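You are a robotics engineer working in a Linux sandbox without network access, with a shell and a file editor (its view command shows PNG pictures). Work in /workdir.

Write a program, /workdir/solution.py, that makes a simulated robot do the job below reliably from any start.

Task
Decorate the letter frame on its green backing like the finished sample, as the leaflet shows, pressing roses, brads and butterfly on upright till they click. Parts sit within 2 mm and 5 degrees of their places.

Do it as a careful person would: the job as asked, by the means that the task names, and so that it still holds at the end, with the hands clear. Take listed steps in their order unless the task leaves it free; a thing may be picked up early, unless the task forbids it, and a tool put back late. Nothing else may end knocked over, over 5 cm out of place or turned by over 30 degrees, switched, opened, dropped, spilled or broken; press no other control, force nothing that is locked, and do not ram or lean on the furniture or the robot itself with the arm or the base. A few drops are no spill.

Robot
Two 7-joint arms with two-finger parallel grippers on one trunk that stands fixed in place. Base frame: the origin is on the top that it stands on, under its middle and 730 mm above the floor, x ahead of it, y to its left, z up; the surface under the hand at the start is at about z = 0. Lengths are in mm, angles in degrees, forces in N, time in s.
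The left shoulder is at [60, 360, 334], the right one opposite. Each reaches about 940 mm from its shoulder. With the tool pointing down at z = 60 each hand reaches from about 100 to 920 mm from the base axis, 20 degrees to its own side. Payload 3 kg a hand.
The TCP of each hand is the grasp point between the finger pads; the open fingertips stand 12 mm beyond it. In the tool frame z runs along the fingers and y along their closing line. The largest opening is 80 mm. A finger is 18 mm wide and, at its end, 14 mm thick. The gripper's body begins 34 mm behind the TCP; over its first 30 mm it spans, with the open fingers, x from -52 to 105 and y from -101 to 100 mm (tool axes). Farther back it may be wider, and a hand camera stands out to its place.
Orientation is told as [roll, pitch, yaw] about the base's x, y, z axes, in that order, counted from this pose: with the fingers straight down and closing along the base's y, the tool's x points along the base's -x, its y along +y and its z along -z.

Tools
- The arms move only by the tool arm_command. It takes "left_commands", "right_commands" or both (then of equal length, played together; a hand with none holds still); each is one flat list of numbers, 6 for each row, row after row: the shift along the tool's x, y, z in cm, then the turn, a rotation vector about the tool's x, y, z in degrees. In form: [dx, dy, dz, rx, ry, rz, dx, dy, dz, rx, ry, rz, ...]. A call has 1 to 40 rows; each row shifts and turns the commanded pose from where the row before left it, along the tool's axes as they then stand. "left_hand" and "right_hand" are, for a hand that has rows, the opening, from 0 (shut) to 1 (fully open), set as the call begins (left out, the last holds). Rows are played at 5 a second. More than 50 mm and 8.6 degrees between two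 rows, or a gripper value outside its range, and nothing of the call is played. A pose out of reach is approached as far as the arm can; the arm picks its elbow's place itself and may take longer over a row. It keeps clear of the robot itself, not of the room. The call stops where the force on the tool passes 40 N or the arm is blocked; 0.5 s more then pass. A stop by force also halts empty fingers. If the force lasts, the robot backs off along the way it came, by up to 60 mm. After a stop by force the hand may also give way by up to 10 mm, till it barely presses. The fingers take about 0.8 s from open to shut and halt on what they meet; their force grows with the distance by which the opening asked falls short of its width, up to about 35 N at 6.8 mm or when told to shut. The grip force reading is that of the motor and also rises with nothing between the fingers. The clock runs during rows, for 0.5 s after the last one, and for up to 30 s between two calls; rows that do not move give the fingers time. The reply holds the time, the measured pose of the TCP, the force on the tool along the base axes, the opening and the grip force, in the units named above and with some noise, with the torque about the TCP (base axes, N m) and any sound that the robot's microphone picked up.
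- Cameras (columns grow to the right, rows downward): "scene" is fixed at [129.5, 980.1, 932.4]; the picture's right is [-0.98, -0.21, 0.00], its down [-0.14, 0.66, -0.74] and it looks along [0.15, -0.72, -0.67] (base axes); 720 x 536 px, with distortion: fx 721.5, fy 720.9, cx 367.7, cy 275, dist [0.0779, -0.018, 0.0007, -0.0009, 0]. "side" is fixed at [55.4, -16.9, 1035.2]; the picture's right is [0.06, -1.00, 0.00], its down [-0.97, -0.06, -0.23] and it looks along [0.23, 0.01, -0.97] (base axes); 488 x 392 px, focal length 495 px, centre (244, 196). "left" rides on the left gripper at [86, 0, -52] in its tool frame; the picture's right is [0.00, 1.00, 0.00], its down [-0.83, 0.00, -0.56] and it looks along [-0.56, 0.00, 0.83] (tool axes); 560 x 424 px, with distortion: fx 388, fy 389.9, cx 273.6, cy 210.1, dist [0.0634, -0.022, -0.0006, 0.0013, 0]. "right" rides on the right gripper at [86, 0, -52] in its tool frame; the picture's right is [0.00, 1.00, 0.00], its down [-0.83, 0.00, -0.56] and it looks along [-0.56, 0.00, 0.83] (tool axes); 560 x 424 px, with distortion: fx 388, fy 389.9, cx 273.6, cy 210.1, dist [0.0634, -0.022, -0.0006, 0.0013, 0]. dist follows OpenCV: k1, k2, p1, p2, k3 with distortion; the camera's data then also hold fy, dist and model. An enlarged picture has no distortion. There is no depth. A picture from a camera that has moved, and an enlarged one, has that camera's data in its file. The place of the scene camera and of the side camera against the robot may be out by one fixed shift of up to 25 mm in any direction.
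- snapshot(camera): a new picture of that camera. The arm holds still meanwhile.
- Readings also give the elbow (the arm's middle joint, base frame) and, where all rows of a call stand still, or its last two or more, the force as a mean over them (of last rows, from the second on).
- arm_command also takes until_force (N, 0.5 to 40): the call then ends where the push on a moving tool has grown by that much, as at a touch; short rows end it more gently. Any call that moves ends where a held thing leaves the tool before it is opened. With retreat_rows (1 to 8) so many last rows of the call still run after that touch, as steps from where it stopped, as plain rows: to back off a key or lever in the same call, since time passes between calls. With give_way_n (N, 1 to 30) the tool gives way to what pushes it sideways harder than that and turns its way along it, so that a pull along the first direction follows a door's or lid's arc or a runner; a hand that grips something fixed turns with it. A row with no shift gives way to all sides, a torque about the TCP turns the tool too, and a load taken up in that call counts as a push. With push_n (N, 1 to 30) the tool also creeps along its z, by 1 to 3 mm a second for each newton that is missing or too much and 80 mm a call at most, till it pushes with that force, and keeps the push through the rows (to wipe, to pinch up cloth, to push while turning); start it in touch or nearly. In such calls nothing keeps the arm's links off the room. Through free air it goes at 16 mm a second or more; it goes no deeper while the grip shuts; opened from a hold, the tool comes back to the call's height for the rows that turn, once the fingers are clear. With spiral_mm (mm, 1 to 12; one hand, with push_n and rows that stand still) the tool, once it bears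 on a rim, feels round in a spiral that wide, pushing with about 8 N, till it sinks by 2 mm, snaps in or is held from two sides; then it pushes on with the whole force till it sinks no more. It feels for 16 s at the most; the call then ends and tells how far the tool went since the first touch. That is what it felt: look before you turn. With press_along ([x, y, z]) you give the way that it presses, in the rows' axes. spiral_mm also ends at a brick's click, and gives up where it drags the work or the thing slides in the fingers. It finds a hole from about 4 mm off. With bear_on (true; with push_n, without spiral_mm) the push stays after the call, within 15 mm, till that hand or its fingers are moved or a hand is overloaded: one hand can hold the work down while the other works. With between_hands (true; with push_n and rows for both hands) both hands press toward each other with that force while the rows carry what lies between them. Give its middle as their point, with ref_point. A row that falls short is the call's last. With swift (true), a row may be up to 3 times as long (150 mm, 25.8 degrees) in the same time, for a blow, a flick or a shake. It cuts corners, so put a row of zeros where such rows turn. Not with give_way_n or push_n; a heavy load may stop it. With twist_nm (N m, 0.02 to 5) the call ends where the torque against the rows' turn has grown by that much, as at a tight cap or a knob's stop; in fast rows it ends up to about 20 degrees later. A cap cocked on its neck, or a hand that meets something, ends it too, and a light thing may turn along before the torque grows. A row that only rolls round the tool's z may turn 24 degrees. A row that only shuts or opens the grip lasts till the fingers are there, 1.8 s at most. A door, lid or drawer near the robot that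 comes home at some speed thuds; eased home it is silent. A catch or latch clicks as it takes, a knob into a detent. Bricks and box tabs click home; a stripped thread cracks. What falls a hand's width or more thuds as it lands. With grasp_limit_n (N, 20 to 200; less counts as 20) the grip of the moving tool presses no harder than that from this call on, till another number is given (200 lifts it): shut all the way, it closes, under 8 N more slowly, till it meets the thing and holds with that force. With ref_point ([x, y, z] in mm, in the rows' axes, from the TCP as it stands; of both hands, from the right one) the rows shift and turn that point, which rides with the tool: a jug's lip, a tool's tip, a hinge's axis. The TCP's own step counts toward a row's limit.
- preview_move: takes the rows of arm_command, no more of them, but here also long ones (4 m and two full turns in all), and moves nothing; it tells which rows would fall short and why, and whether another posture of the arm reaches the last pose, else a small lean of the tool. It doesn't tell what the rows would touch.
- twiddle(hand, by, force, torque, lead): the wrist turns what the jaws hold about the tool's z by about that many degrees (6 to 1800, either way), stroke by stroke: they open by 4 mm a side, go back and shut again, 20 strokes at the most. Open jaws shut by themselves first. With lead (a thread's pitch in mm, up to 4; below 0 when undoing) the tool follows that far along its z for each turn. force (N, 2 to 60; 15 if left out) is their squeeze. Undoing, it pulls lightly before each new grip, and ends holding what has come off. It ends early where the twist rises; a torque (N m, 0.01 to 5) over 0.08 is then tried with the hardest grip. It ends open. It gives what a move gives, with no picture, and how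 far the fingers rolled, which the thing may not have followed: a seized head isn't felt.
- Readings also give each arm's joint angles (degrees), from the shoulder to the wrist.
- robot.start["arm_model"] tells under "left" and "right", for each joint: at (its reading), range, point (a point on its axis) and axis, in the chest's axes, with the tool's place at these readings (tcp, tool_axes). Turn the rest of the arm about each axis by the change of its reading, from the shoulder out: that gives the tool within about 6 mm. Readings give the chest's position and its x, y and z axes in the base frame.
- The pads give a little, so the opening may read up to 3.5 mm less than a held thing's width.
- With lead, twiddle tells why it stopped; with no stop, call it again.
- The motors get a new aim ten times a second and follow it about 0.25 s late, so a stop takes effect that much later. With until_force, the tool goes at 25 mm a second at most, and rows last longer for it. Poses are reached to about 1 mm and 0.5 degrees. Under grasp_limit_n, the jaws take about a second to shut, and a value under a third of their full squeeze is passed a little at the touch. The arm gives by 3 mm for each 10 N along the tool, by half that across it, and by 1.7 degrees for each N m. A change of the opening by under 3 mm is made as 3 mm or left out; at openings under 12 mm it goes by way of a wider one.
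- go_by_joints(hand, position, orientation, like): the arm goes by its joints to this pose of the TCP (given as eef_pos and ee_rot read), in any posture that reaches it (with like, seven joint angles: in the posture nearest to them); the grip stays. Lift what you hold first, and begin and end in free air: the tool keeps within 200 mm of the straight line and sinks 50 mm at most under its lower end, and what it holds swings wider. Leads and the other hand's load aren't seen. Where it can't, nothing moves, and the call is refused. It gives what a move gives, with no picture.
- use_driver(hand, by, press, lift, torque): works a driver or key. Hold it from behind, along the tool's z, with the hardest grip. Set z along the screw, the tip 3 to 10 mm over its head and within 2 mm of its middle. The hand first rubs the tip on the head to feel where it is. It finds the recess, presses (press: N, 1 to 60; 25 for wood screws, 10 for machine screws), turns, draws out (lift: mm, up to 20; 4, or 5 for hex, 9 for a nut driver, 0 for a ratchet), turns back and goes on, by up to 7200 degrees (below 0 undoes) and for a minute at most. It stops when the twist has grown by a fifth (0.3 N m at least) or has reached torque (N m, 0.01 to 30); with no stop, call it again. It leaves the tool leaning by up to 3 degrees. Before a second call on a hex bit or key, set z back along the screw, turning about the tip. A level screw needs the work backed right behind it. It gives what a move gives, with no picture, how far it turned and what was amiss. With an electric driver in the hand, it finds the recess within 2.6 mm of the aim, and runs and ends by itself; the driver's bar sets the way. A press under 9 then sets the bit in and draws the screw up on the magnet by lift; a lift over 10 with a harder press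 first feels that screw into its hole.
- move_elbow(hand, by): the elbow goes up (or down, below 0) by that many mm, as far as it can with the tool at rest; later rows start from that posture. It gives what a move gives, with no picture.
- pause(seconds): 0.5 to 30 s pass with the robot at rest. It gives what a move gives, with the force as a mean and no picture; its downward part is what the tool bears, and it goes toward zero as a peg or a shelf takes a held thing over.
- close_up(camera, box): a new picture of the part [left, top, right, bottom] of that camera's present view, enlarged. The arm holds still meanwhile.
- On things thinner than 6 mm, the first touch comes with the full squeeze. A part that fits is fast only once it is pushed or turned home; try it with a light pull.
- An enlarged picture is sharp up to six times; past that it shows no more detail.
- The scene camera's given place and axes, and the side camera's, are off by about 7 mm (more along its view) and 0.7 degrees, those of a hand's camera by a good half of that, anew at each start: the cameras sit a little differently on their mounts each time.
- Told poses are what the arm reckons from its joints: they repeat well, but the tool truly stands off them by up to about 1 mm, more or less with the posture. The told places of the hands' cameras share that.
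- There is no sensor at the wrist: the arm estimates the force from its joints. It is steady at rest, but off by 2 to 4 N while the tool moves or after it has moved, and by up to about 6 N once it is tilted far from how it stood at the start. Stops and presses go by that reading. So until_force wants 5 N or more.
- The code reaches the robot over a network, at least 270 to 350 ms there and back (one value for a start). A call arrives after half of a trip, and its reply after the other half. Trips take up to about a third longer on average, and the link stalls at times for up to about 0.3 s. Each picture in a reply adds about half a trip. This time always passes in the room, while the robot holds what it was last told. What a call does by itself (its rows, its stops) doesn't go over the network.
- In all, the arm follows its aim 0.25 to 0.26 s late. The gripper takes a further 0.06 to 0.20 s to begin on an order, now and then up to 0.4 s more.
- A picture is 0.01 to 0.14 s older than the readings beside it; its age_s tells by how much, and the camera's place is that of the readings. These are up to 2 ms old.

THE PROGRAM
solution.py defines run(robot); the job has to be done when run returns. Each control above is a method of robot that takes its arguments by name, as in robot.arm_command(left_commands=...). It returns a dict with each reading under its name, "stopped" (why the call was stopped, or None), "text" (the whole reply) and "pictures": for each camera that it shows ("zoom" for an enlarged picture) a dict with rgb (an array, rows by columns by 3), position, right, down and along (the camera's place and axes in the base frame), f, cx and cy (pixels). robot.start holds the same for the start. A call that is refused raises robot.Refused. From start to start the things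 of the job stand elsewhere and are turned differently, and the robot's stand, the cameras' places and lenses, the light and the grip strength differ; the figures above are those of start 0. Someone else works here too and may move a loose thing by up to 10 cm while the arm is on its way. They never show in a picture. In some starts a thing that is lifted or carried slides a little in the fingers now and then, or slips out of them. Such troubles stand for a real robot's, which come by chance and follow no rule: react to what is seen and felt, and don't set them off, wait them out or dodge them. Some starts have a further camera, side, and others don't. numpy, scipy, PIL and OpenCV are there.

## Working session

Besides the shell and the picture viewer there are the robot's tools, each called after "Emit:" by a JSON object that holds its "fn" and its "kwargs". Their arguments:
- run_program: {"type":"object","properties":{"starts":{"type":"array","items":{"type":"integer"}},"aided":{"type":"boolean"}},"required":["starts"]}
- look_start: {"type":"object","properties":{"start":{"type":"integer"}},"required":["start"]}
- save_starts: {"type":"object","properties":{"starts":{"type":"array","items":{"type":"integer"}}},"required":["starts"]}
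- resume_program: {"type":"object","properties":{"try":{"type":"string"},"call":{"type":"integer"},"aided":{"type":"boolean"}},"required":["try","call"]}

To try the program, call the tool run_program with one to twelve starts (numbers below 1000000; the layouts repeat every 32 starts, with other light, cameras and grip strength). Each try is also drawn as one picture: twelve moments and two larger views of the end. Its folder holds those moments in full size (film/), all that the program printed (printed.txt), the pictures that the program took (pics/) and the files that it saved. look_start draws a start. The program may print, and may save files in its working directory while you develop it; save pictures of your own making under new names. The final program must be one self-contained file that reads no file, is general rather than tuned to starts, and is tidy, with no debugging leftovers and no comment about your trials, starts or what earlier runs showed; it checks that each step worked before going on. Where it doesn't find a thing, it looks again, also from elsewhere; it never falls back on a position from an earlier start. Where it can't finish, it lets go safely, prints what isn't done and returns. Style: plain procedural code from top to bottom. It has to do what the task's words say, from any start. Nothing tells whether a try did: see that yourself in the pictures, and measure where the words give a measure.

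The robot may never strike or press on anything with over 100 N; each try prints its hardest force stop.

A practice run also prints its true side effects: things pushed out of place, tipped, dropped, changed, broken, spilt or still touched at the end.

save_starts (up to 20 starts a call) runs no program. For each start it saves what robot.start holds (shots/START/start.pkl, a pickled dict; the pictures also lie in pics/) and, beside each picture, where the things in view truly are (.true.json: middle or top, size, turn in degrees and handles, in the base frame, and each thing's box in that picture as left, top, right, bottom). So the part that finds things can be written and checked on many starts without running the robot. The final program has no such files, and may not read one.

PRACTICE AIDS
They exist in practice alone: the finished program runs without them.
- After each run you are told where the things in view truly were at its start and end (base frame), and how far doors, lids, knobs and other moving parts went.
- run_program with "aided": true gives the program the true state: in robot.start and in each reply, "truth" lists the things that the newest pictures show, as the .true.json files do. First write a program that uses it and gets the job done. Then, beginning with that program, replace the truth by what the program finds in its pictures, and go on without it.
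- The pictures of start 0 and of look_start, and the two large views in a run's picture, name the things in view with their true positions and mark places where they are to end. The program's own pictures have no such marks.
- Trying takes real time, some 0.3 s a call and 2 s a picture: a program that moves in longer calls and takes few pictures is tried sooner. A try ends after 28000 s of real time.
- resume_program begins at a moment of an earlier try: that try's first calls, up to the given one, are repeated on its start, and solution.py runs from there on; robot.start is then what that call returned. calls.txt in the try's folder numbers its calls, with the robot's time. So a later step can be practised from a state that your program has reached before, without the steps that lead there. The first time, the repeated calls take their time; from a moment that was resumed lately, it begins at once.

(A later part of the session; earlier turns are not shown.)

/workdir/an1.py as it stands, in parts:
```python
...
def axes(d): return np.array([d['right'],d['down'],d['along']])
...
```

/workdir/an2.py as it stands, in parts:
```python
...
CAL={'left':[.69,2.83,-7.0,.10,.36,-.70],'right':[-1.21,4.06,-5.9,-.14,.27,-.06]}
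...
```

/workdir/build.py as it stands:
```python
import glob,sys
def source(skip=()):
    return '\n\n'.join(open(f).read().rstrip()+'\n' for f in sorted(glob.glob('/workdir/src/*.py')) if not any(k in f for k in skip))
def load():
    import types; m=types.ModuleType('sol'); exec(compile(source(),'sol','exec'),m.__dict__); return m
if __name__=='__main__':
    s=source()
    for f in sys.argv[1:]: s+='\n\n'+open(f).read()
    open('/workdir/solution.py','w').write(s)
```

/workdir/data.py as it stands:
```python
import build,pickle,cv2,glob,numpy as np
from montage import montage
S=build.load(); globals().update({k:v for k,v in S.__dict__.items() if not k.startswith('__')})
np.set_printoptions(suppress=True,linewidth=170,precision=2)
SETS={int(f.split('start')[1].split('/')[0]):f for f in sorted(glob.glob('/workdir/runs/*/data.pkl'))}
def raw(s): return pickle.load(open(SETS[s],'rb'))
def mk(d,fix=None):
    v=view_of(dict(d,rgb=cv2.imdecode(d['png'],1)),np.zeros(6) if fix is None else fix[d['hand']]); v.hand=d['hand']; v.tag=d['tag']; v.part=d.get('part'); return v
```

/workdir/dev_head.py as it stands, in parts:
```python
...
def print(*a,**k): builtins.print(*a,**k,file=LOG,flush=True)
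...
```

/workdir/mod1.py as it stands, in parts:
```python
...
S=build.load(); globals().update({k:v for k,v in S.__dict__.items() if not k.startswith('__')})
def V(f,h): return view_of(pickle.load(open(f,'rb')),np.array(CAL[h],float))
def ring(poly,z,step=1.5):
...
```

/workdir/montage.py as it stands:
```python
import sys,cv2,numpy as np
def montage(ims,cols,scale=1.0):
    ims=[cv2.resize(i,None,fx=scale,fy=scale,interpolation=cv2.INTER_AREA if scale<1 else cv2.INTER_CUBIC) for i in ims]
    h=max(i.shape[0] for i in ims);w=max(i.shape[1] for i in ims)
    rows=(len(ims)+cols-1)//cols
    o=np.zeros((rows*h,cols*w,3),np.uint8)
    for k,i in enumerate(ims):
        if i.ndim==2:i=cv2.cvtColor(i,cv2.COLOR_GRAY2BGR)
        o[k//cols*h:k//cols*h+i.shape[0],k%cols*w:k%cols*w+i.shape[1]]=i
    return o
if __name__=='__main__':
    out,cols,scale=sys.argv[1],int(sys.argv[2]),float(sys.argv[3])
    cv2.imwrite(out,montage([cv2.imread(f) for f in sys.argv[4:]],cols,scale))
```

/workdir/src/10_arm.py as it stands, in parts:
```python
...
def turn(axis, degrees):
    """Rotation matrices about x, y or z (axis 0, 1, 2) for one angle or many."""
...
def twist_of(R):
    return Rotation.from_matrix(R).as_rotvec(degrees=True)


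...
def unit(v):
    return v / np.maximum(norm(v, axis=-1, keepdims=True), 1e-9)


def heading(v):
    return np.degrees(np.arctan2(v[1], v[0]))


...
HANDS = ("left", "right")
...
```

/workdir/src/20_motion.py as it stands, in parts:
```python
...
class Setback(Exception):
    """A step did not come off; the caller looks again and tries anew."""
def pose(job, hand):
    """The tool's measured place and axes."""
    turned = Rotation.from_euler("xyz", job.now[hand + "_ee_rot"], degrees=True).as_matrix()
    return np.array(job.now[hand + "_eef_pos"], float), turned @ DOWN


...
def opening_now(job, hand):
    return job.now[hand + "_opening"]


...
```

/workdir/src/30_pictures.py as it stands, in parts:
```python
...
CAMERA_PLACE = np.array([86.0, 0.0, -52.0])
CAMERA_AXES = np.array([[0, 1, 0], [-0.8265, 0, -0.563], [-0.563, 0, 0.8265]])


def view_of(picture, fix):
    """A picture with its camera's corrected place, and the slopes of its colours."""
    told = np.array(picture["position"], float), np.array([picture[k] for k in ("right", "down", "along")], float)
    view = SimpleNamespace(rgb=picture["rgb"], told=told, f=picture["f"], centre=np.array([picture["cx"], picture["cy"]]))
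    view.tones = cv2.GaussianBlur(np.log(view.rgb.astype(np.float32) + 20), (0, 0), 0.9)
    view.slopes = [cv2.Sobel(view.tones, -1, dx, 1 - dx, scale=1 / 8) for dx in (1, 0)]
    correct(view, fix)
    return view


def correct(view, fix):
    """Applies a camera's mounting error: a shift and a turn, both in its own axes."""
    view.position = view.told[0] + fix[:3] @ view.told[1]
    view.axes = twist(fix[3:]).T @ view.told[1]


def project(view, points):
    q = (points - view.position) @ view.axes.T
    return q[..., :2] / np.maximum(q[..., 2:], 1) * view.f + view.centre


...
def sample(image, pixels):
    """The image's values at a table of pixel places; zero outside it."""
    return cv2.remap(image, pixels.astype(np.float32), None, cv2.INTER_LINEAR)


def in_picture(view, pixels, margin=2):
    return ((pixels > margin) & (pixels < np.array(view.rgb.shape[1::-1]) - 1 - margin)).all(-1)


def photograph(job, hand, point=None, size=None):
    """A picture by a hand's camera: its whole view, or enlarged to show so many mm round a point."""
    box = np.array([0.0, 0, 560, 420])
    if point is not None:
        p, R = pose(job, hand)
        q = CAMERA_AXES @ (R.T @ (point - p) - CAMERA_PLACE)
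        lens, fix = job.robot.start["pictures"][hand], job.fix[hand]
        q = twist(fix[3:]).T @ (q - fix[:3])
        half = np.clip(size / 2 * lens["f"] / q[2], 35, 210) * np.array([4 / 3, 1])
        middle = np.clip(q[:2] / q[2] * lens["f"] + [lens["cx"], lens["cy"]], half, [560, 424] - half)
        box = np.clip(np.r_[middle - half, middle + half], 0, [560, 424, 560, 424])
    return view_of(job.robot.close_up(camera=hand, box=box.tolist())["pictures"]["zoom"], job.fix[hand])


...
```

View /workdir/v/a.png

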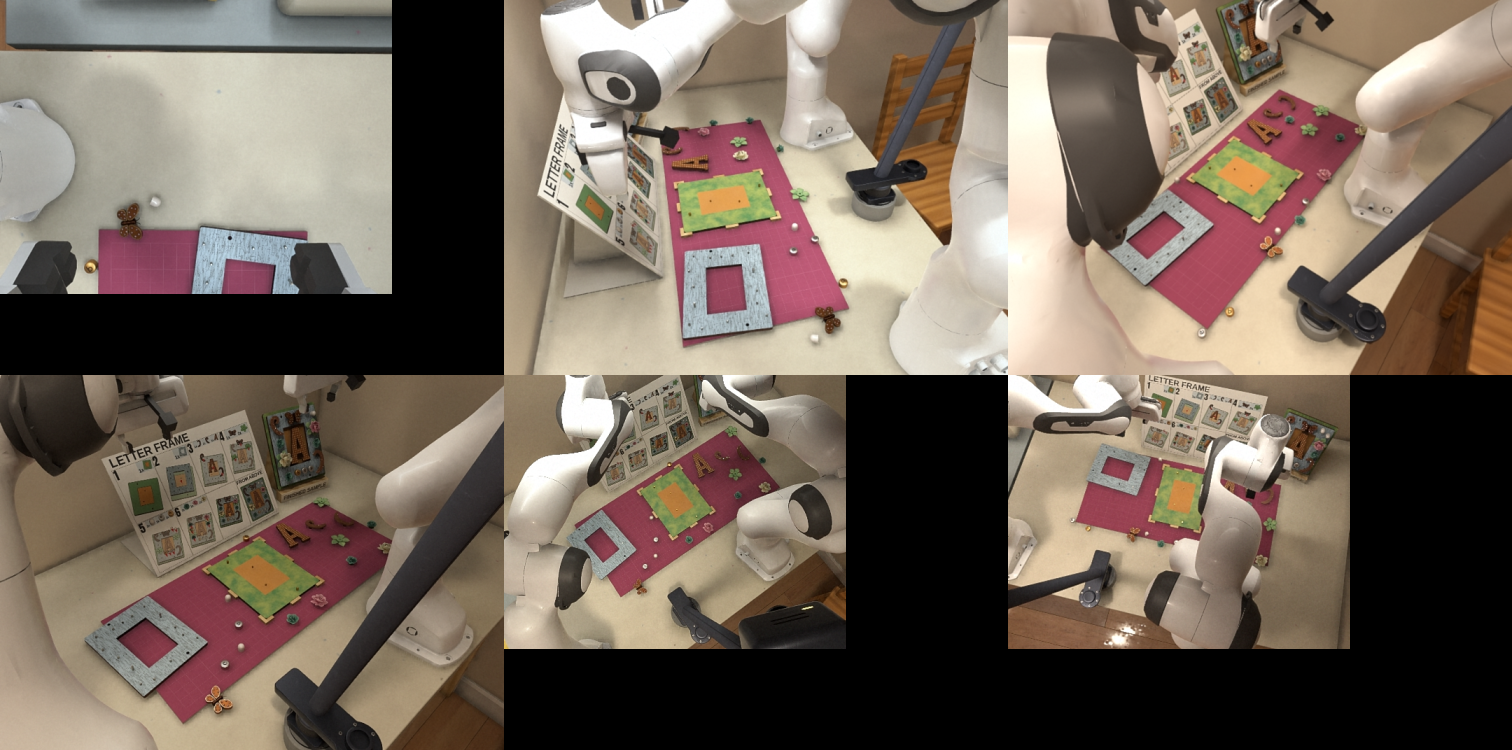

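View /workdir/v/b.png

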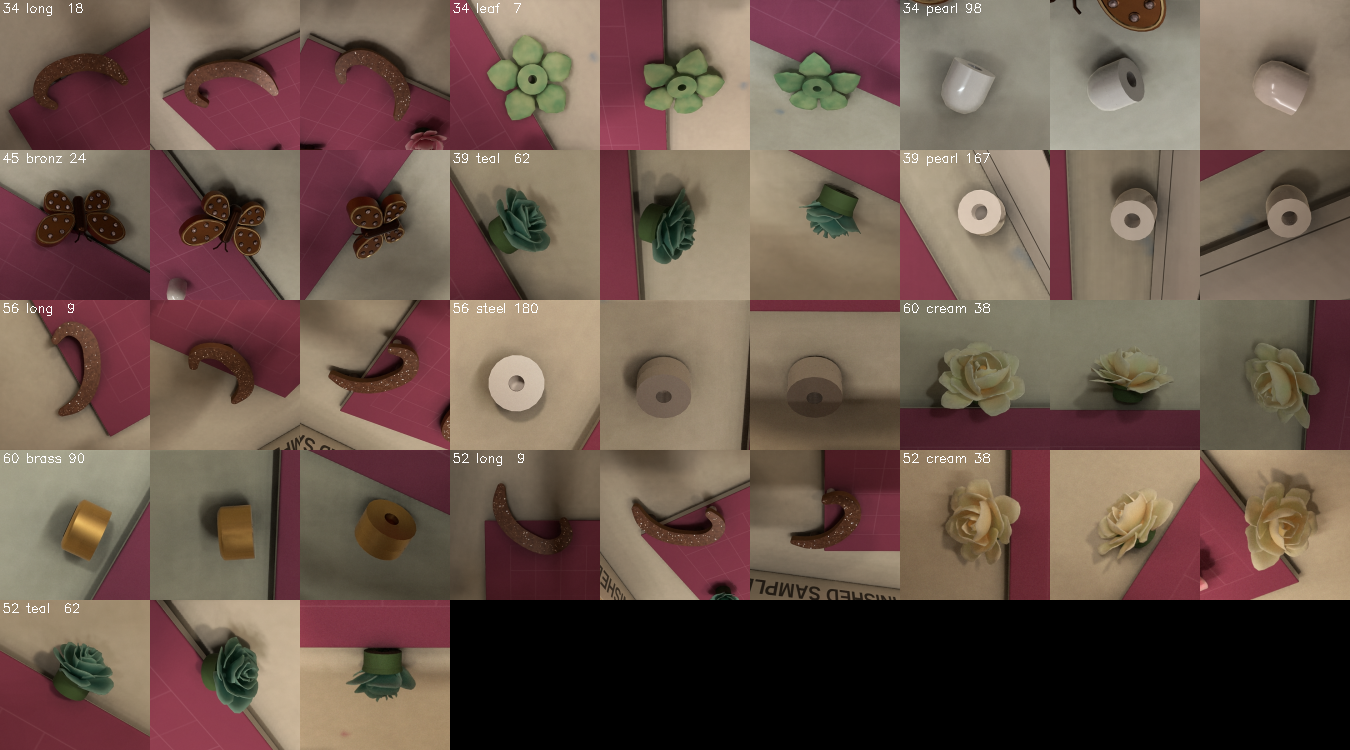

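```bash
cd /workdir && cat > src/35_edges.py <<'E'
# ---------------------------------------------------------------- edges

def ring(corners, z=None, step=1.2):
    """Evenly spaced points along a closed outline, each with its tangent (six numbers a row)."""
    corners = np.array(corners, float)
    if z is not None:
        corners = np.c_[corners, np.full(len(corners), z)]
    closed = np.r_[corners, corners[:1]]
    run = np.r_[0, np.cumsum(norm(np.diff(closed, axis=0), axis=1))]
    at = (np.arange(max(int(run[-1] / step), 12)) + 0.5) / max(int(run[-1] / step), 12) * run[-1]
    before, here, after = (np.stack([np.interp(at + d, run, c, period=run[-1]) for c in closed.T], 1) for d in (-0.4, 0, 0.4))
    return np.c_[here, unit(after - before)]


def rectangle(width, height, u=0.0, v=0.0):
    return np.array([[-1, -1], [1, -1], [1, 1], [-1, 1]]) * [width / 2, height / 2] + [u, v]


def circle(radius, u=0.0, v=0.0, count=36):
    a = np.arange(count) * 2 * np.pi / count
    return radius * np.c_[np.cos(a), np.sin(a)] + [u, v]


def carried(lines, p, R):
    """Points with tangents, taken from a part's axes to the base's."""
    return np.c_[lines[:, :3] @ R.T + p, lines[:, 3:6] @ R.T]


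def traced(view, lines):
    """Where outline points fall in a picture, their outward normals there, and the pixels per mm."""
    pixels = project(view, lines[:, :3])
    normals = unit(project(view, lines[:, :3] + 0.2 * lines[:, 3:6]) - pixels)[:, ::-1] * [-1, 1]
    return pixels, normals, view.f / np.maximum((lines[:, :3] - view.position) @ view.axes[2], 1)


def edge_profiles(view, pixels, normals, scale, offsets):
    """How steeply the colour changes across the outline, at these offsets in mm from each of its points."""
    places = pixels[:, None] + normals[:, None] * (offsets * scale[:, None])[..., None]
    gx, gy = (sample(slope, places) for slope in view.slopes)
    nx, ny = normals[:, None, None, 0], normals[:, None, None, 1]
    across, along = norm(gx * nx + gy * ny, axis=-1), norm(gy * nx - gx * ny, axis=-1)
    return np.maximum(across - along, 0) * in_picture(view, places)


def strongest_edges(view, lines, reach):
    """For each outline point: its pixel, its normal in mm per pixel, the offset of the best edge, and whether there is one."""
    pixels, normals, scale = traced(view, lines)
    offsets = np.linspace(-reach, reach, 41)
    profile = edge_profiles(view, pixels, normals, scale, offsets)
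    best, peak = profile.argmax(1), profile.max(1)
    crest = np.maximum(profile - 0.6 * peak[:, None], 0) * (abs(offsets - offsets[best, None]) < 2.5 / scale[:, None])
    found = (peak > 0.025) & (best > 0) & (best < 40) & in_picture(view, pixels) & ~behind_fingers(view, pixels)
    return pixels, normals / scale[:, None], crest @ offsets / (crest.sum(1) + 1e-9), found


def behind_fingers(view, pixels):
    x, y = np.clip(pixels, 0, [559, 419]).astype(int).T
    return view.hidden[y, x] > 0


def mosaic(views, centre, size, z, cell):
    """A plan of the table at one level, and where it was seen: rows run along x and columns along y."""
    x, y = (c + np.arange(-s / 2, s / 2, cell) for c, s in zip(centre, size))
    places = np.stack(np.broadcast_arrays(x[:, None], y, float(z)), -1)
    plans = []
    for view in views:
        pixels = project(view, places)
        seen = in_picture(view, pixels) & (sample(view.hidden, pixels) == 0)
        plans.append((sample(view.tones, pixels), seen))
    return places, plans


BACKING_LINES = np.r_[ring(rectangle(84, 120, 0, 4), 0, 2.5), ring(rectangle(179.7, 219.7), 0, 4)]


def spot_backing(views):
    """The backing's rough place and turn, from its yellow-green colour."""
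    places, plans = mosaic(views, (330, -30), (460, 1200), 14, 2)
    yellow = np.max([np.where(seen, tones[..., 1] - tones[..., 2], -1) for tones, seen in plans], 0)
    level = cv2.blur(yellow, (70, 70))
    peak = np.unravel_index(level.argmax(), level.shape)
    mask = cv2.morphologyEx(np.uint8(yellow > level.max() - 0.22), cv2.MORPH_OPEN, np.ones((25, 25)))
    labels = cv2.connectedComponents(mask)[1]
    middle, sides, angle = cv2.minAreaRect(places[labels == labels[peak]][:, :2].astype(np.float32))
    if not labels[peak] or abs(max(sides) - 220) > 35 or abs(min(sides) - 180) > 35:
        raise Setback("the backing is not in sight")
    return np.array([*middle, 14.0]), turn(2, angle + 90 * (sides[0] > sides[1]))


def calibrate(views, p, R):
    """A camera's mounting error and the backing's pose, from several pictures of the backing."""
    def lines(x):
        return carried(BACKING_LINES, p + x[6:9], R @ turn(2, x[9]))

    x = np.zeros(10)
    for reach in (9, 6, 3, 1.5, 1):
        matches = [strongest_edges(view, lines(x), reach) for view in views]

        def misfit(x):
            gaps, points = [x[:6] * [0.03, 0.03, 0.03, 0.2, 0.2, 0.2]], lines(x)[:, :3]
            for view, (pixels, normals, offsets, found) in zip(views, matches):
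                correct(view, x[:6])
                gaps.append((((project(view, points) - pixels) * normals).sum(1) - offsets)[found])
            return np.concatenate(gaps)

        x = least_squares(misfit, x, loss="cauchy", f_scale=reach / 4).x
        agreement = (abs(misfit(x)) < 0.5).sum() / (len(views) * len(BACKING_LINES))
    return x[:6], (p + x[6:9], R @ turn(2, x[9])), agreement
E
python3 - <<'E'
s=open('/workdir/src/30_pictures.py').read()
s=s.replace('''def view_of(picture, fix):
    """A picture with its camera's corrected place, and the slopes of its colours."""''','''def view_of(picture, fix, tool):
    """A picture with its camera's corrected place, the slopes of its colours and what the fingers hide."""''')
s=s.replace('''    correct(view, fix)
    return view
''','''    correct(view, fix)
    view.hidden = np.zeros(view.rgb.shape[:2], np.uint8)
    p, R, opening = tool
    for side in (-1, 1):
        for inner, outer, back, front in FINGER_BLOCKS:
            block = [(x, side * (opening / 2 + y), z) for x in (-10, 10) for y in (inner, outer) for z in (back, front)]
            cv2.fillConvexPoly(view.hidden, cv2.convexHull(project(view, block @ R.T + p).astype(np.int32)), 1)
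    return view
''')
s=s.replace('''[-0.563, 0, 0.8265]])
''','''[-0.563, 0, 0.8265]])
FINGER_BLOCKS = [(-0.3, 15.5, -10, 13), (8, 22, -22, -6), (13, 29, -40, -16)]
''')
s=s.replace('''["pictures"]["zoom"], job.fix[hand])''','''["pictures"]["zoom"]
    return view_of(picture, job.fix[hand], (*pose(job, hand), opening_now(job, hand)))''').replace("return view_of(job.robot.close_up","picture = job.robot.close_up")
open('/workdir/src/30_pictures.py','w').write(s)
s=open('/workdir/data.py').read()
s=s[:s.index('def mk')]+'''def tool_of(d,opening=80):
    A=np.array([d['right'],d['down'],d['along']]); R=A.T@CAMERA_AXES; return d['position']-R@CAMERA_PLACE,R,opening
def mk(d,fix=None):
    v=view_of(dict(d,rgb=cv2.imdecode(d['png'],1)),np.zeros(6) if fix is None else fix[d['hand']],tool_of(d)); v.hand=d['hand']; v.tag=d['tag']; v.part=d.get('part'); return v
def draw(v,lines,col=(0,0,255),im=None):
    im=v.rgb[...,::-1].copy() if im is None else im
    for q in project(v,lines[:,:3]): cv2.circle(im,tuple(np.round(q*8).astype(int).tolist()),8,col,-1,cv2.LINE_AA,3)
    return im
import os
CALS=pickle.load(open('/workdir/cals.pkl','rb')) if os.path.exists('/workdir/cals.pkl') else {}
'''
open('/workdir/data.py','w').write(s)
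s=open('/workdir/mod1.py').read()
s=s.replace("def V(f,h): return view_of(pickle.load(open(f,'rb')),np.array(CAL[h],float))","""from data import tool_of
def V(f,h): d=pickle.load(open(f,'rb')); return view_of(d,np.array(CAL[h],float),tool_of(d))""")
open('/workdir/mod1.py','w').write(s)
E
cat > t_cal.py <<'E'
from data import *
import time
C={}
for s in SETS:
    D=raw(s); sv=[mk(d) for d in D['views'] if d['tag']=='survey']; p,R=spot_backing(sv); print(s,'rough',p,round(heading(R[:,1]),1)); C[s]={}
    for h in HANDS:
        res=[]
        for flip in (0,180):
            vs=[mk(d) for d in D['views'] if d['tag']=='cal' and d['hand']==h]; t=time.time()
            res.append(calibrate(vs,p,R@turn(2,flip)))
        f,(q,Q),a=max(res,key=lambda r:r[2]); print('  ',h,len(vs),f,q,round(heading(Q[:,1]),2),[round(r[2],2) for r in res],round(time.time()-t,1)); C[s][h]=f; C[s]['B'+h]=(q,Q)
    # mat rectangle
    sv=[mk(d,C[s]) for d in D['views'] if d['tag']=='survey']
    def lines(x): return carried(ring(rectangle(x[2],x[3],x[0],x[1]),-8,5) if 0 else np.c_[U[:,:2]*[x[2]/725,x[3]/320]+x[:2],U[:,2:]],q,Q@turn(2,x[4]))
    U=ring(rectangle(725,320),-8,5); x=np.array([0,-15,725,320,0.])
    for reach in (12,6,3,1.5):
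        M=[strongest_edges(v,lines(x),reach) for v in sv]
        x=least_squares(lambda x:np.concatenate([(((project(v,lines(x)[:,:3])-px)*n).sum(1)-o)[ok] for v,(px,n,o,ok) in zip(sv,M)]),x,loss='cauchy',f_scale=reach/4).x
    print('   mat',x)
pickle.dump(C,open('cals.pkl','wb'))
E
python3 t_cal.py
```

```text
34 rough [ 348. -105.   14.] 180.0
   left 5 [ 2.79 -2.72  1.41  0.2   0.06 -0.39] [ 350.19 -105.52   13.02] 0.09 [np.float64(0.6), np.float64(0.81)] 0.1
   right 5 [-1.86 -1.71  1.73  0.27  0.09  0.32] [ 351.49 -104.15   12.45] -0.08 [np.float64(0.6), np.float64(0.8)] 0.1
   mat [ -0.09 -20.31 718.66 319.     0.14]
45 rough [349. -56.  14.] 180.0
   left 5 [ 1.62 -2.65 -4.3   0.15 -0.14  0.41] [350.06 -54.42  13.52] -0.2 [np.float64(0.61), np.float64(0.81)] 0.1
   right 5 [-0.68  3.76  7.98  0.22 -0.06  0.13] [348.34 -54.7   13.03] -0.13 [np.float64(0.56), np.float64(0.76)] 0.1
   mat [ -0.91 -18.89 719.54 319.15   0.13]
39 rough [351. 101.  14.] 180.0
   left 5 [-3.73  9.34 -9.79  0.27  0.04  0.26] [349.67  95.68  13.91] -0.13 [np.float64(0.69), np.float64(0.79)] 0.1
   right 5 [ 1.31  0.26  1.85 -0.09  0.28  0.27] [348.93  94.95  12.4 ] -0.02 [np.float64(0.7), np.float64(0.82)] 0.1
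   mat [  0.42 -20.04 720.26 318.93  -0.09]
52 rough [350.  96.  14.] 180.0
   left 5 [-2.05  2.46 -3.31  0.31 -0.11 -0.5 ] [349.12  95.48  13.25] 0.26 [np.float64(0.71), np.float64(0.81)] 0.1
   right 5 [-2.26  1.54 -2.63  0.13  0.16  0.16] [348.81  95.69  12.91] -0.14 [np.float64(0.7), np.float64(0.81)] 0.1
   mat [  0.1  -19.45 718.09 318.62   0.13]
56 rough [346. -10.  14.] 180.0
   left 5 [ 0.89 -2.    3.64  0.16  0.79 -0.58] [350.47  -5.15  14.13] 0.21 [np.float64(0.59), np.float64(0.8)] 0.1
   right 5 [-1.96  4.44  1.54  0.02  0.16 -0.16] [350.91  -4.03  12.53] 0.22 [np.float64(0.6), np.float64(0.8)] 0.1
   mat [  0.37 -20.12 719.24 319.81  -0.24]
60 rough [351.  -6.  14.] 180.0
   left 5 [-0.88 -1.14  2.9   0.08 -0.5   0.05] [350.75  -4.23  14.  ] -0.16 [np.float64(0.59), np.float64(0.79)] 0.1
   right 5 [-3.53  3.08  1.82  0.02  0.    0.33] [351.06  -3.16  12.09] -0.01 [np.float64(0.7), np.float64(0.81)] 0.1
   mat [  0.04 -20.02 719.1  318.91   0.04]
```

```bash
cd /workdir
python3 -c "
from data import *
ims=[]
for s in (34,56,60):
    D=raw(s); d=[d for d in D['views'] if d['tag']=='cal'][1]; v=mk(d,CALS[s]); p,R,o=tool_of(d)
    im=cv2.resize(v.rgb[285:420,:,::-1],None,fx=3,fy=3,interpolation=cv2.INTER_CUBIC); im=np.uint8(255*(im/255.)**.6)
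    P=np.array([(x,s*y,z) for s in(-1,1) for x in(-9,9) for y in(40,50) for z in(-8,12)])@R.T+p
    for q in project(v,P): cv2.circle(im,tuple(((q-[0,285]+.5)*3).astype(int).tolist()),2,(0,0,255),-1)
    for c in cv2.findContours(cv2.resize(v.hidden[285:],None,fx=3,fy=3),0,1)[0]: cv2.polylines(im,[c],True,(0,255,255),1)
    ims.append(np.c_[im[:,:560].transpose(2,0,1),im[:,-560:].transpose(2,0,1)].transpose(1,2,0))
cv2.imwrite('v/a.png',montage(ims,1,.9))
"
```

```text
(no output)
```

View /workdir/v/a.png

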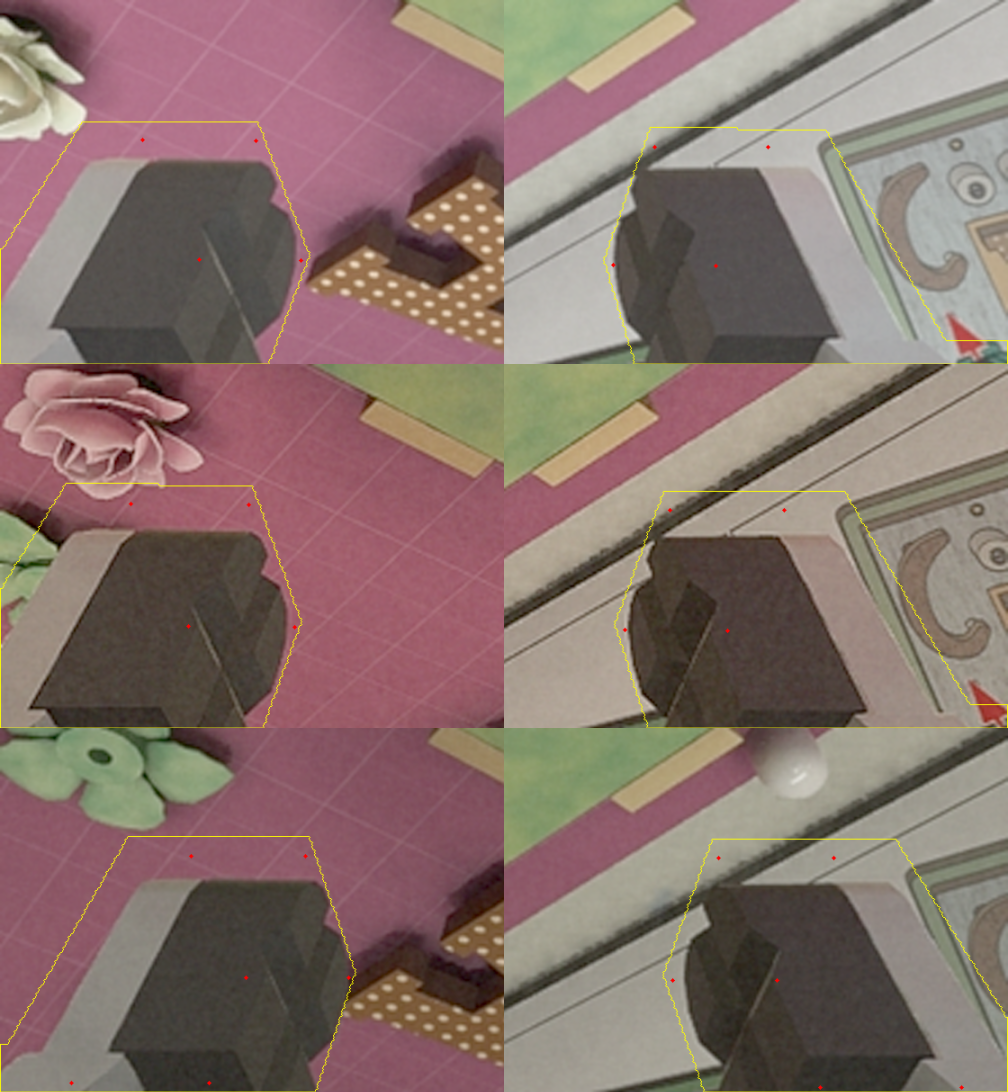

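```bash
cd /workdir && python3 -c "
from data import *
for s in (0,1,2,3,7,28):
    st=pickle.load(open(f'shots/{s}/start.pkl','rb')); job=SimpleNamespace(now=st)
    for h in HANDS:
        p,R=pose(job,h); c=st['pictures'][h]; print(s,h,R.T@(c['position']-p),np.array(c['along'])@R*100,np.array(c['right'])@R*100,c['f'],c['cx'],c['cy'],st[h+'_opening'],c['rgb'].shape)
"
```

```text
0 left [ 86.4   0.2 -51.7] [-56.28  -0.01  82.66] [  0.16 100.     0.12] 388.0 273.6 210.1 80.0 (424, 560, 3)
0 right [ 86.4   1.2 -50.6] [-56.31   0.01  82.63] [  0.14 100.     0.08] 388.0 273.6 210.1 80.0 (424, 560, 3)
1 left [ 86.4  -0.3 -51.7] [-56.22  -0.17  82.69] [ -0.25 100.     0.03] 388.0 273.6 210.1 79.9 (424, 560, 3)
1 right [ 85.4   -1.32 -50.3 ] [-56.23  -0.15  82.69] [ -0.21 100.     0.03] 388.0 273.6 210.1 79.9 (424, 560, 3)
2 left [ 86.79   0.39 -51.85] [-56.19  -0.11  82.71] [  0.04 100.     0.16] 388.0 273.6 210.1 80.0 (424, 560, 3)
2 right [ 87.9    0.17 -50.3 ] [-56.2    0.03  82.72] [  0.09 100.     0.04] 388.0 273.6 210.1 80.0 (424, 560, 3)
3 left [ 86.3  -0.4 -51.8] [-56.27   0.11  82.66] [  0.09 100.    -0.07] 388.0 273.6 210.1 80.1 (424, 560, 3)
3 right [ 85.    -0.75 -50.8 ] [-56.22   0.07  82.7 ] [ -0.01 100.    -0.1 ] 388.0 273.6 210.1 80.1 (424, 560, 3)
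7 left [ 86.11   0.46 -52.05] [-56.23  -0.1   82.7 ] [  0.02 100.     0.14] 388.0 273.6 210.1 80.1 (424, 560, 3)
7 right [ 85.21   1.05 -50.75] [-56.24  -0.06  82.7 ] [ -0.11 100.    -0.01] 388.0 273.6 210.1 80.1 (424, 560, 3)
28 left [ 86.6   0.2 -51.6] [-56.32  -0.08  82.64] [ -0.11 100.     0.02] 388.0 273.6 210.1 80.1 (424, 560, 3)
28 right [ 87.7   0.1 -50.5] [-56.37  -0.07  82.59] [ -0.13 100.     0.  ] 388.0 273.6 210.1 80.1 (424, 560, 3)
```

```bash
cd /workdir && python3 -c "
from data import *
import re
for s in (34,56,60):
    D=raw(s); L=[re.search(r't([\d.]+) go_ (\w) (\[.*?\]) (\[.*?\])',l) for l in open(SETS[s].replace('data.pkl','log.txt'))]; L={float(m[1]):(eval(m[3]),eval(m[4])) for m in L if m}
    for h in HANDS:
        o=[]
        for d in D['views']:
            if d['hand']==h and d['t'] in L:
                p,R=pose(SimpleNamespace(now={h+'_eef_pos':L[d['t']][0],h+'_ee_rot':L[d['t']][1]}),h); q,Q,_=tool_of(d); o.append(np.r_[R.T@(q-p),twist_of(R.T@Q)])
        o=np.array(o); print(s,h,len(o),o.mean(0),o.std(0)); 
        if s==34: print(o[:8])
"
```

```text
34 left 21 [ 0.36  0.28  0.16 -0.01 -0.   -0.01] [0.34 0.36 0.27 0.07 0.06 0.1 ]
[[ 0.2   0.81  0.31  0.06  0.01 -0.13]
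 [ 0.32  0.45 -0.02  0.01 -0.04 -0.05]
 [ 0.9   0.66  0.64 -0.01 -0.01 -0.06]
 [ 0.71  0.43  0.42 -0.1  -0.1  -0.06]
 [ 0.45  0.41  0.52 -0.08  0.11  0.09]
 [-0.04 -0.12  0.01 -0.05  0.    0.2 ]
 [ 0.16  0.06  0.38  0.    0.05 -0.06]
 [ 0.51  0.43  0.38 -0.04  0.06 -0.1 ]]
34 right 26 [-0.94 -0.22  1.27  0.02  0.07  0.01] [0.57 1.01 0.35 0.06 0.1  0.09]
[[-1.42 -1.38  1.43  0.14  0.19 -0.11]
 [-1.03 -1.44  1.31 -0.01  0.13  0.07]
 [-1.64 -1.47  0.94  0.    0.19  0.12]
 [-0.73  1.54  1.55 -0.1  -0.03 -0.11]
 [-1.    0.23  1.59  0.02  0.02  0.16]
 [-1.38 -1.19  1.19  0.01  0.08  0.12]
 [-0.97 -1.    1.77 -0.    0.21 -0.02]
 [-0.7   1.13  1.82 -0.02  0.05 -0.12]]
56 left 23 [ 0.46  0.14  0.33 -0.01  0.02  0.02] [0.47 0.37 0.41 0.07 0.07 0.1 ]
56 right 27 [-0.45  0.9   1.34  0.01  0.06  0.03] [1.07 0.86 0.56 0.06 0.08 0.08]
60 left 22 [ 0.4   0.36  0.3  -0.02  0.09  0.04] [0.43 0.39 0.33 0.06 0.1  0.07]
60 right 28 [-0.64  0.94  1.55 -0.05  0.08  0.03] [1.24 1.04 0.7  0.08 0.07 0.08]
```

```bash
cd /workdir && python3 -c "
from data import *
import re
for s in (34,56,60,39):
    D=raw(s); L=[re.search(r't([\d.]+) go_ (\w) (\[.*?\]) (\[.*?\])',l) for l in open(SETS[s].replace('data.pkl','log.txt'))]; L={float(m[1]):(eval(m[3]),eval(m[4])) for m in L if m}
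    for h in HANDS:
        o=[];J=[]
        for d in D['views']:
            if d['hand']==h and d['t'] in L:
                p,R=pose(SimpleNamespace(now={h+'_eef_pos':L[d['t']][0],h+'_ee_rot':L[d['t']][1]}),h); q,Q,_=tool_of(d); o.append(np.r_[q+Q@CAMERA_PLACE-p-R@[86.3,0,-51.8],twist_of(Q@R.T)]); J.append(np.r_[p,d['t']])
        o=np.array(o); print(s,h,len(o),o.mean(0),o.std(0)); 
        if s==56 and h=='right': print(np.c_[o,J][:14])
"
python3 - <<'E'
from data import *
import os
os.chdir('/workdir')
for n,h in (('letter','right'),('long','right'),('collar','right'),('teal','right'),('butterfly','left'),('e','left'),('pearl','left')):
    d=pickle.load(open(f'runs/005_start0/{n}_own.pkl','rb')); r=pickle.load(open(f'runs/005_start0/{n}_own_read.pkl','rb')); p,R=pose(SimpleNamespace(now=r),h); q,Q,_=tool_of(d); print(h,q+Q@CAMERA_PLACE-p-R@[86.3,0,-51.8],twist_of(Q@R.T))
E
```

```text
34 left 21 [ 0.34  0.27  0.07 -0.02 -0.02  0.01] [0.25 0.27 0.2  0.06 0.05 0.1 ]
34 right 26 [ 1.09  0.91 -1.3  -0.06 -0.   -0.01] [0.28 0.25 0.33 0.08 0.08 0.1 ]
56 left 23 [ 0.27  0.56 -0.06 -0.02 -0.   -0.02] [0.33 0.3  0.31 0.06 0.06 0.11]
56 right 27 [ 0.62  1.49 -1.39 -0.02  0.01 -0.03] [0.41 0.32 0.24 0.09 0.07 0.08]
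[[   0.8     1.42   -0.98   -0.06    0.02    0.01  309.8   -38.    338.3    32.  ]
 [   0.38    2.1    -1.15   -0.19   -0.08   -0.01  310.4  -218.2   338.4    34.5 ]
 [   0.73    1.84   -1.23   -0.23   -0.04    0.01  309.9  -398.1   338.5    36.9 ]
 [   0.31    1.17   -1.22    0.12   -0.06    0.03  370.7   -49.2   226.7    42.8 ]
 [   0.62    1.54   -1.6     0.05   -0.     -0.2   329.4   -12.7   127.8    45.6 ]
 [   0.37    1.38   -1.62    0.05   -0.14   -0.13  349.6    44.5   145.8    48.6 ]
 [   0.77    1.75   -1.3    -0.15   -0.02   -0.02  357.7   -46.7   115.2    51.4 ]
 [   0.5     1.35   -1.75   -0.05    0.04    0.11  311.8     3.5   115.8    56.8 ]
 [   0.56    1.18   -1.56   -0.06   -0.02    0.06  475.7  -386.7   112.4    60.  ]
 [   0.63    1.22   -1.25    0.06    0.12    0.05  415.7  -333.9    86.8    62.8 ]
 [   0.23    1.55   -1.65   -0.09    0.02   -0.17  403.7  -376.5    87.1    67.8 ]
 [   0.78    1.5    -1.17   -0.06    0.09    0.03  396.6  -325.3   119.3    93.  ]
 [   0.22    1.31   -1.3     0.13    0.06   -0.02  318.1  -309.6    93.9    99.2 ]
 [   0.19    1.93   -1.43    0.01   -0.09   -0.    463.7  -317.3   114.5   106.5 ]]
60 left 22 [ 0.4   0.57  0.02  0.03  0.06 -0.05] [0.32 0.29 0.21 0.11 0.07 0.08]
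60 right 28 [ 0.97  1.57 -1.64  0.07  0.05 -0.05] [0.19 0.23 0.27 0.07 0.07 0.08]
39 left 24 [-1.94  1.96 -1.22 -0.05  0.05  0.11] [1.88 1.78 1.12 0.07 0.09 0.06]
39 right 26 [-1.29  0.37 -1.21 -0.07  0.04  0.08] [0.28 0.36 0.21 0.08 0.06 0.07]
right [-0.16  1.19 -1.05] [-0.08  0.    0.06]
right [-0.04  1.3  -0.95] [ 0.02 -0.06  0.01]
right [-0.28  1.08 -1.05] [-0.06  0.04  0.04]
right [-0.08  1.36 -1.  ] [-0.04  0.04  0.07]
left [ 0.28  0.51 -0.3 ] [-0.04  0.06 -0.  ]
left [-0.12  0.19 -0.1 ] [-0.05  0.06  0.03]
left [ 0.    0.47 -0.1 ] [-0.03  0.02  0.03]
```

```bash
cd /workdir && ls && wc -l src/*.py
```

```text
G.pkl
an1.py
an2.py
an3.py
build.py
cals.pkl
data.py
dev_head.py
kin.py
mod1.py
mod2.py
mod3.py
montage.py
pics
run1.py
run2.py
run3.py
run4.py
run5.py
run6.py
run7.py
runs
shots
solution.py
src
start0
t_cal.py
truth.py
v
xlib.py
yb.json
   10 src/00_head.py
  178 src/10_arm.py
  148 src/20_motion.py
   91 src/30_pictures.py
  108 src/35_edges.py
  535 total
```

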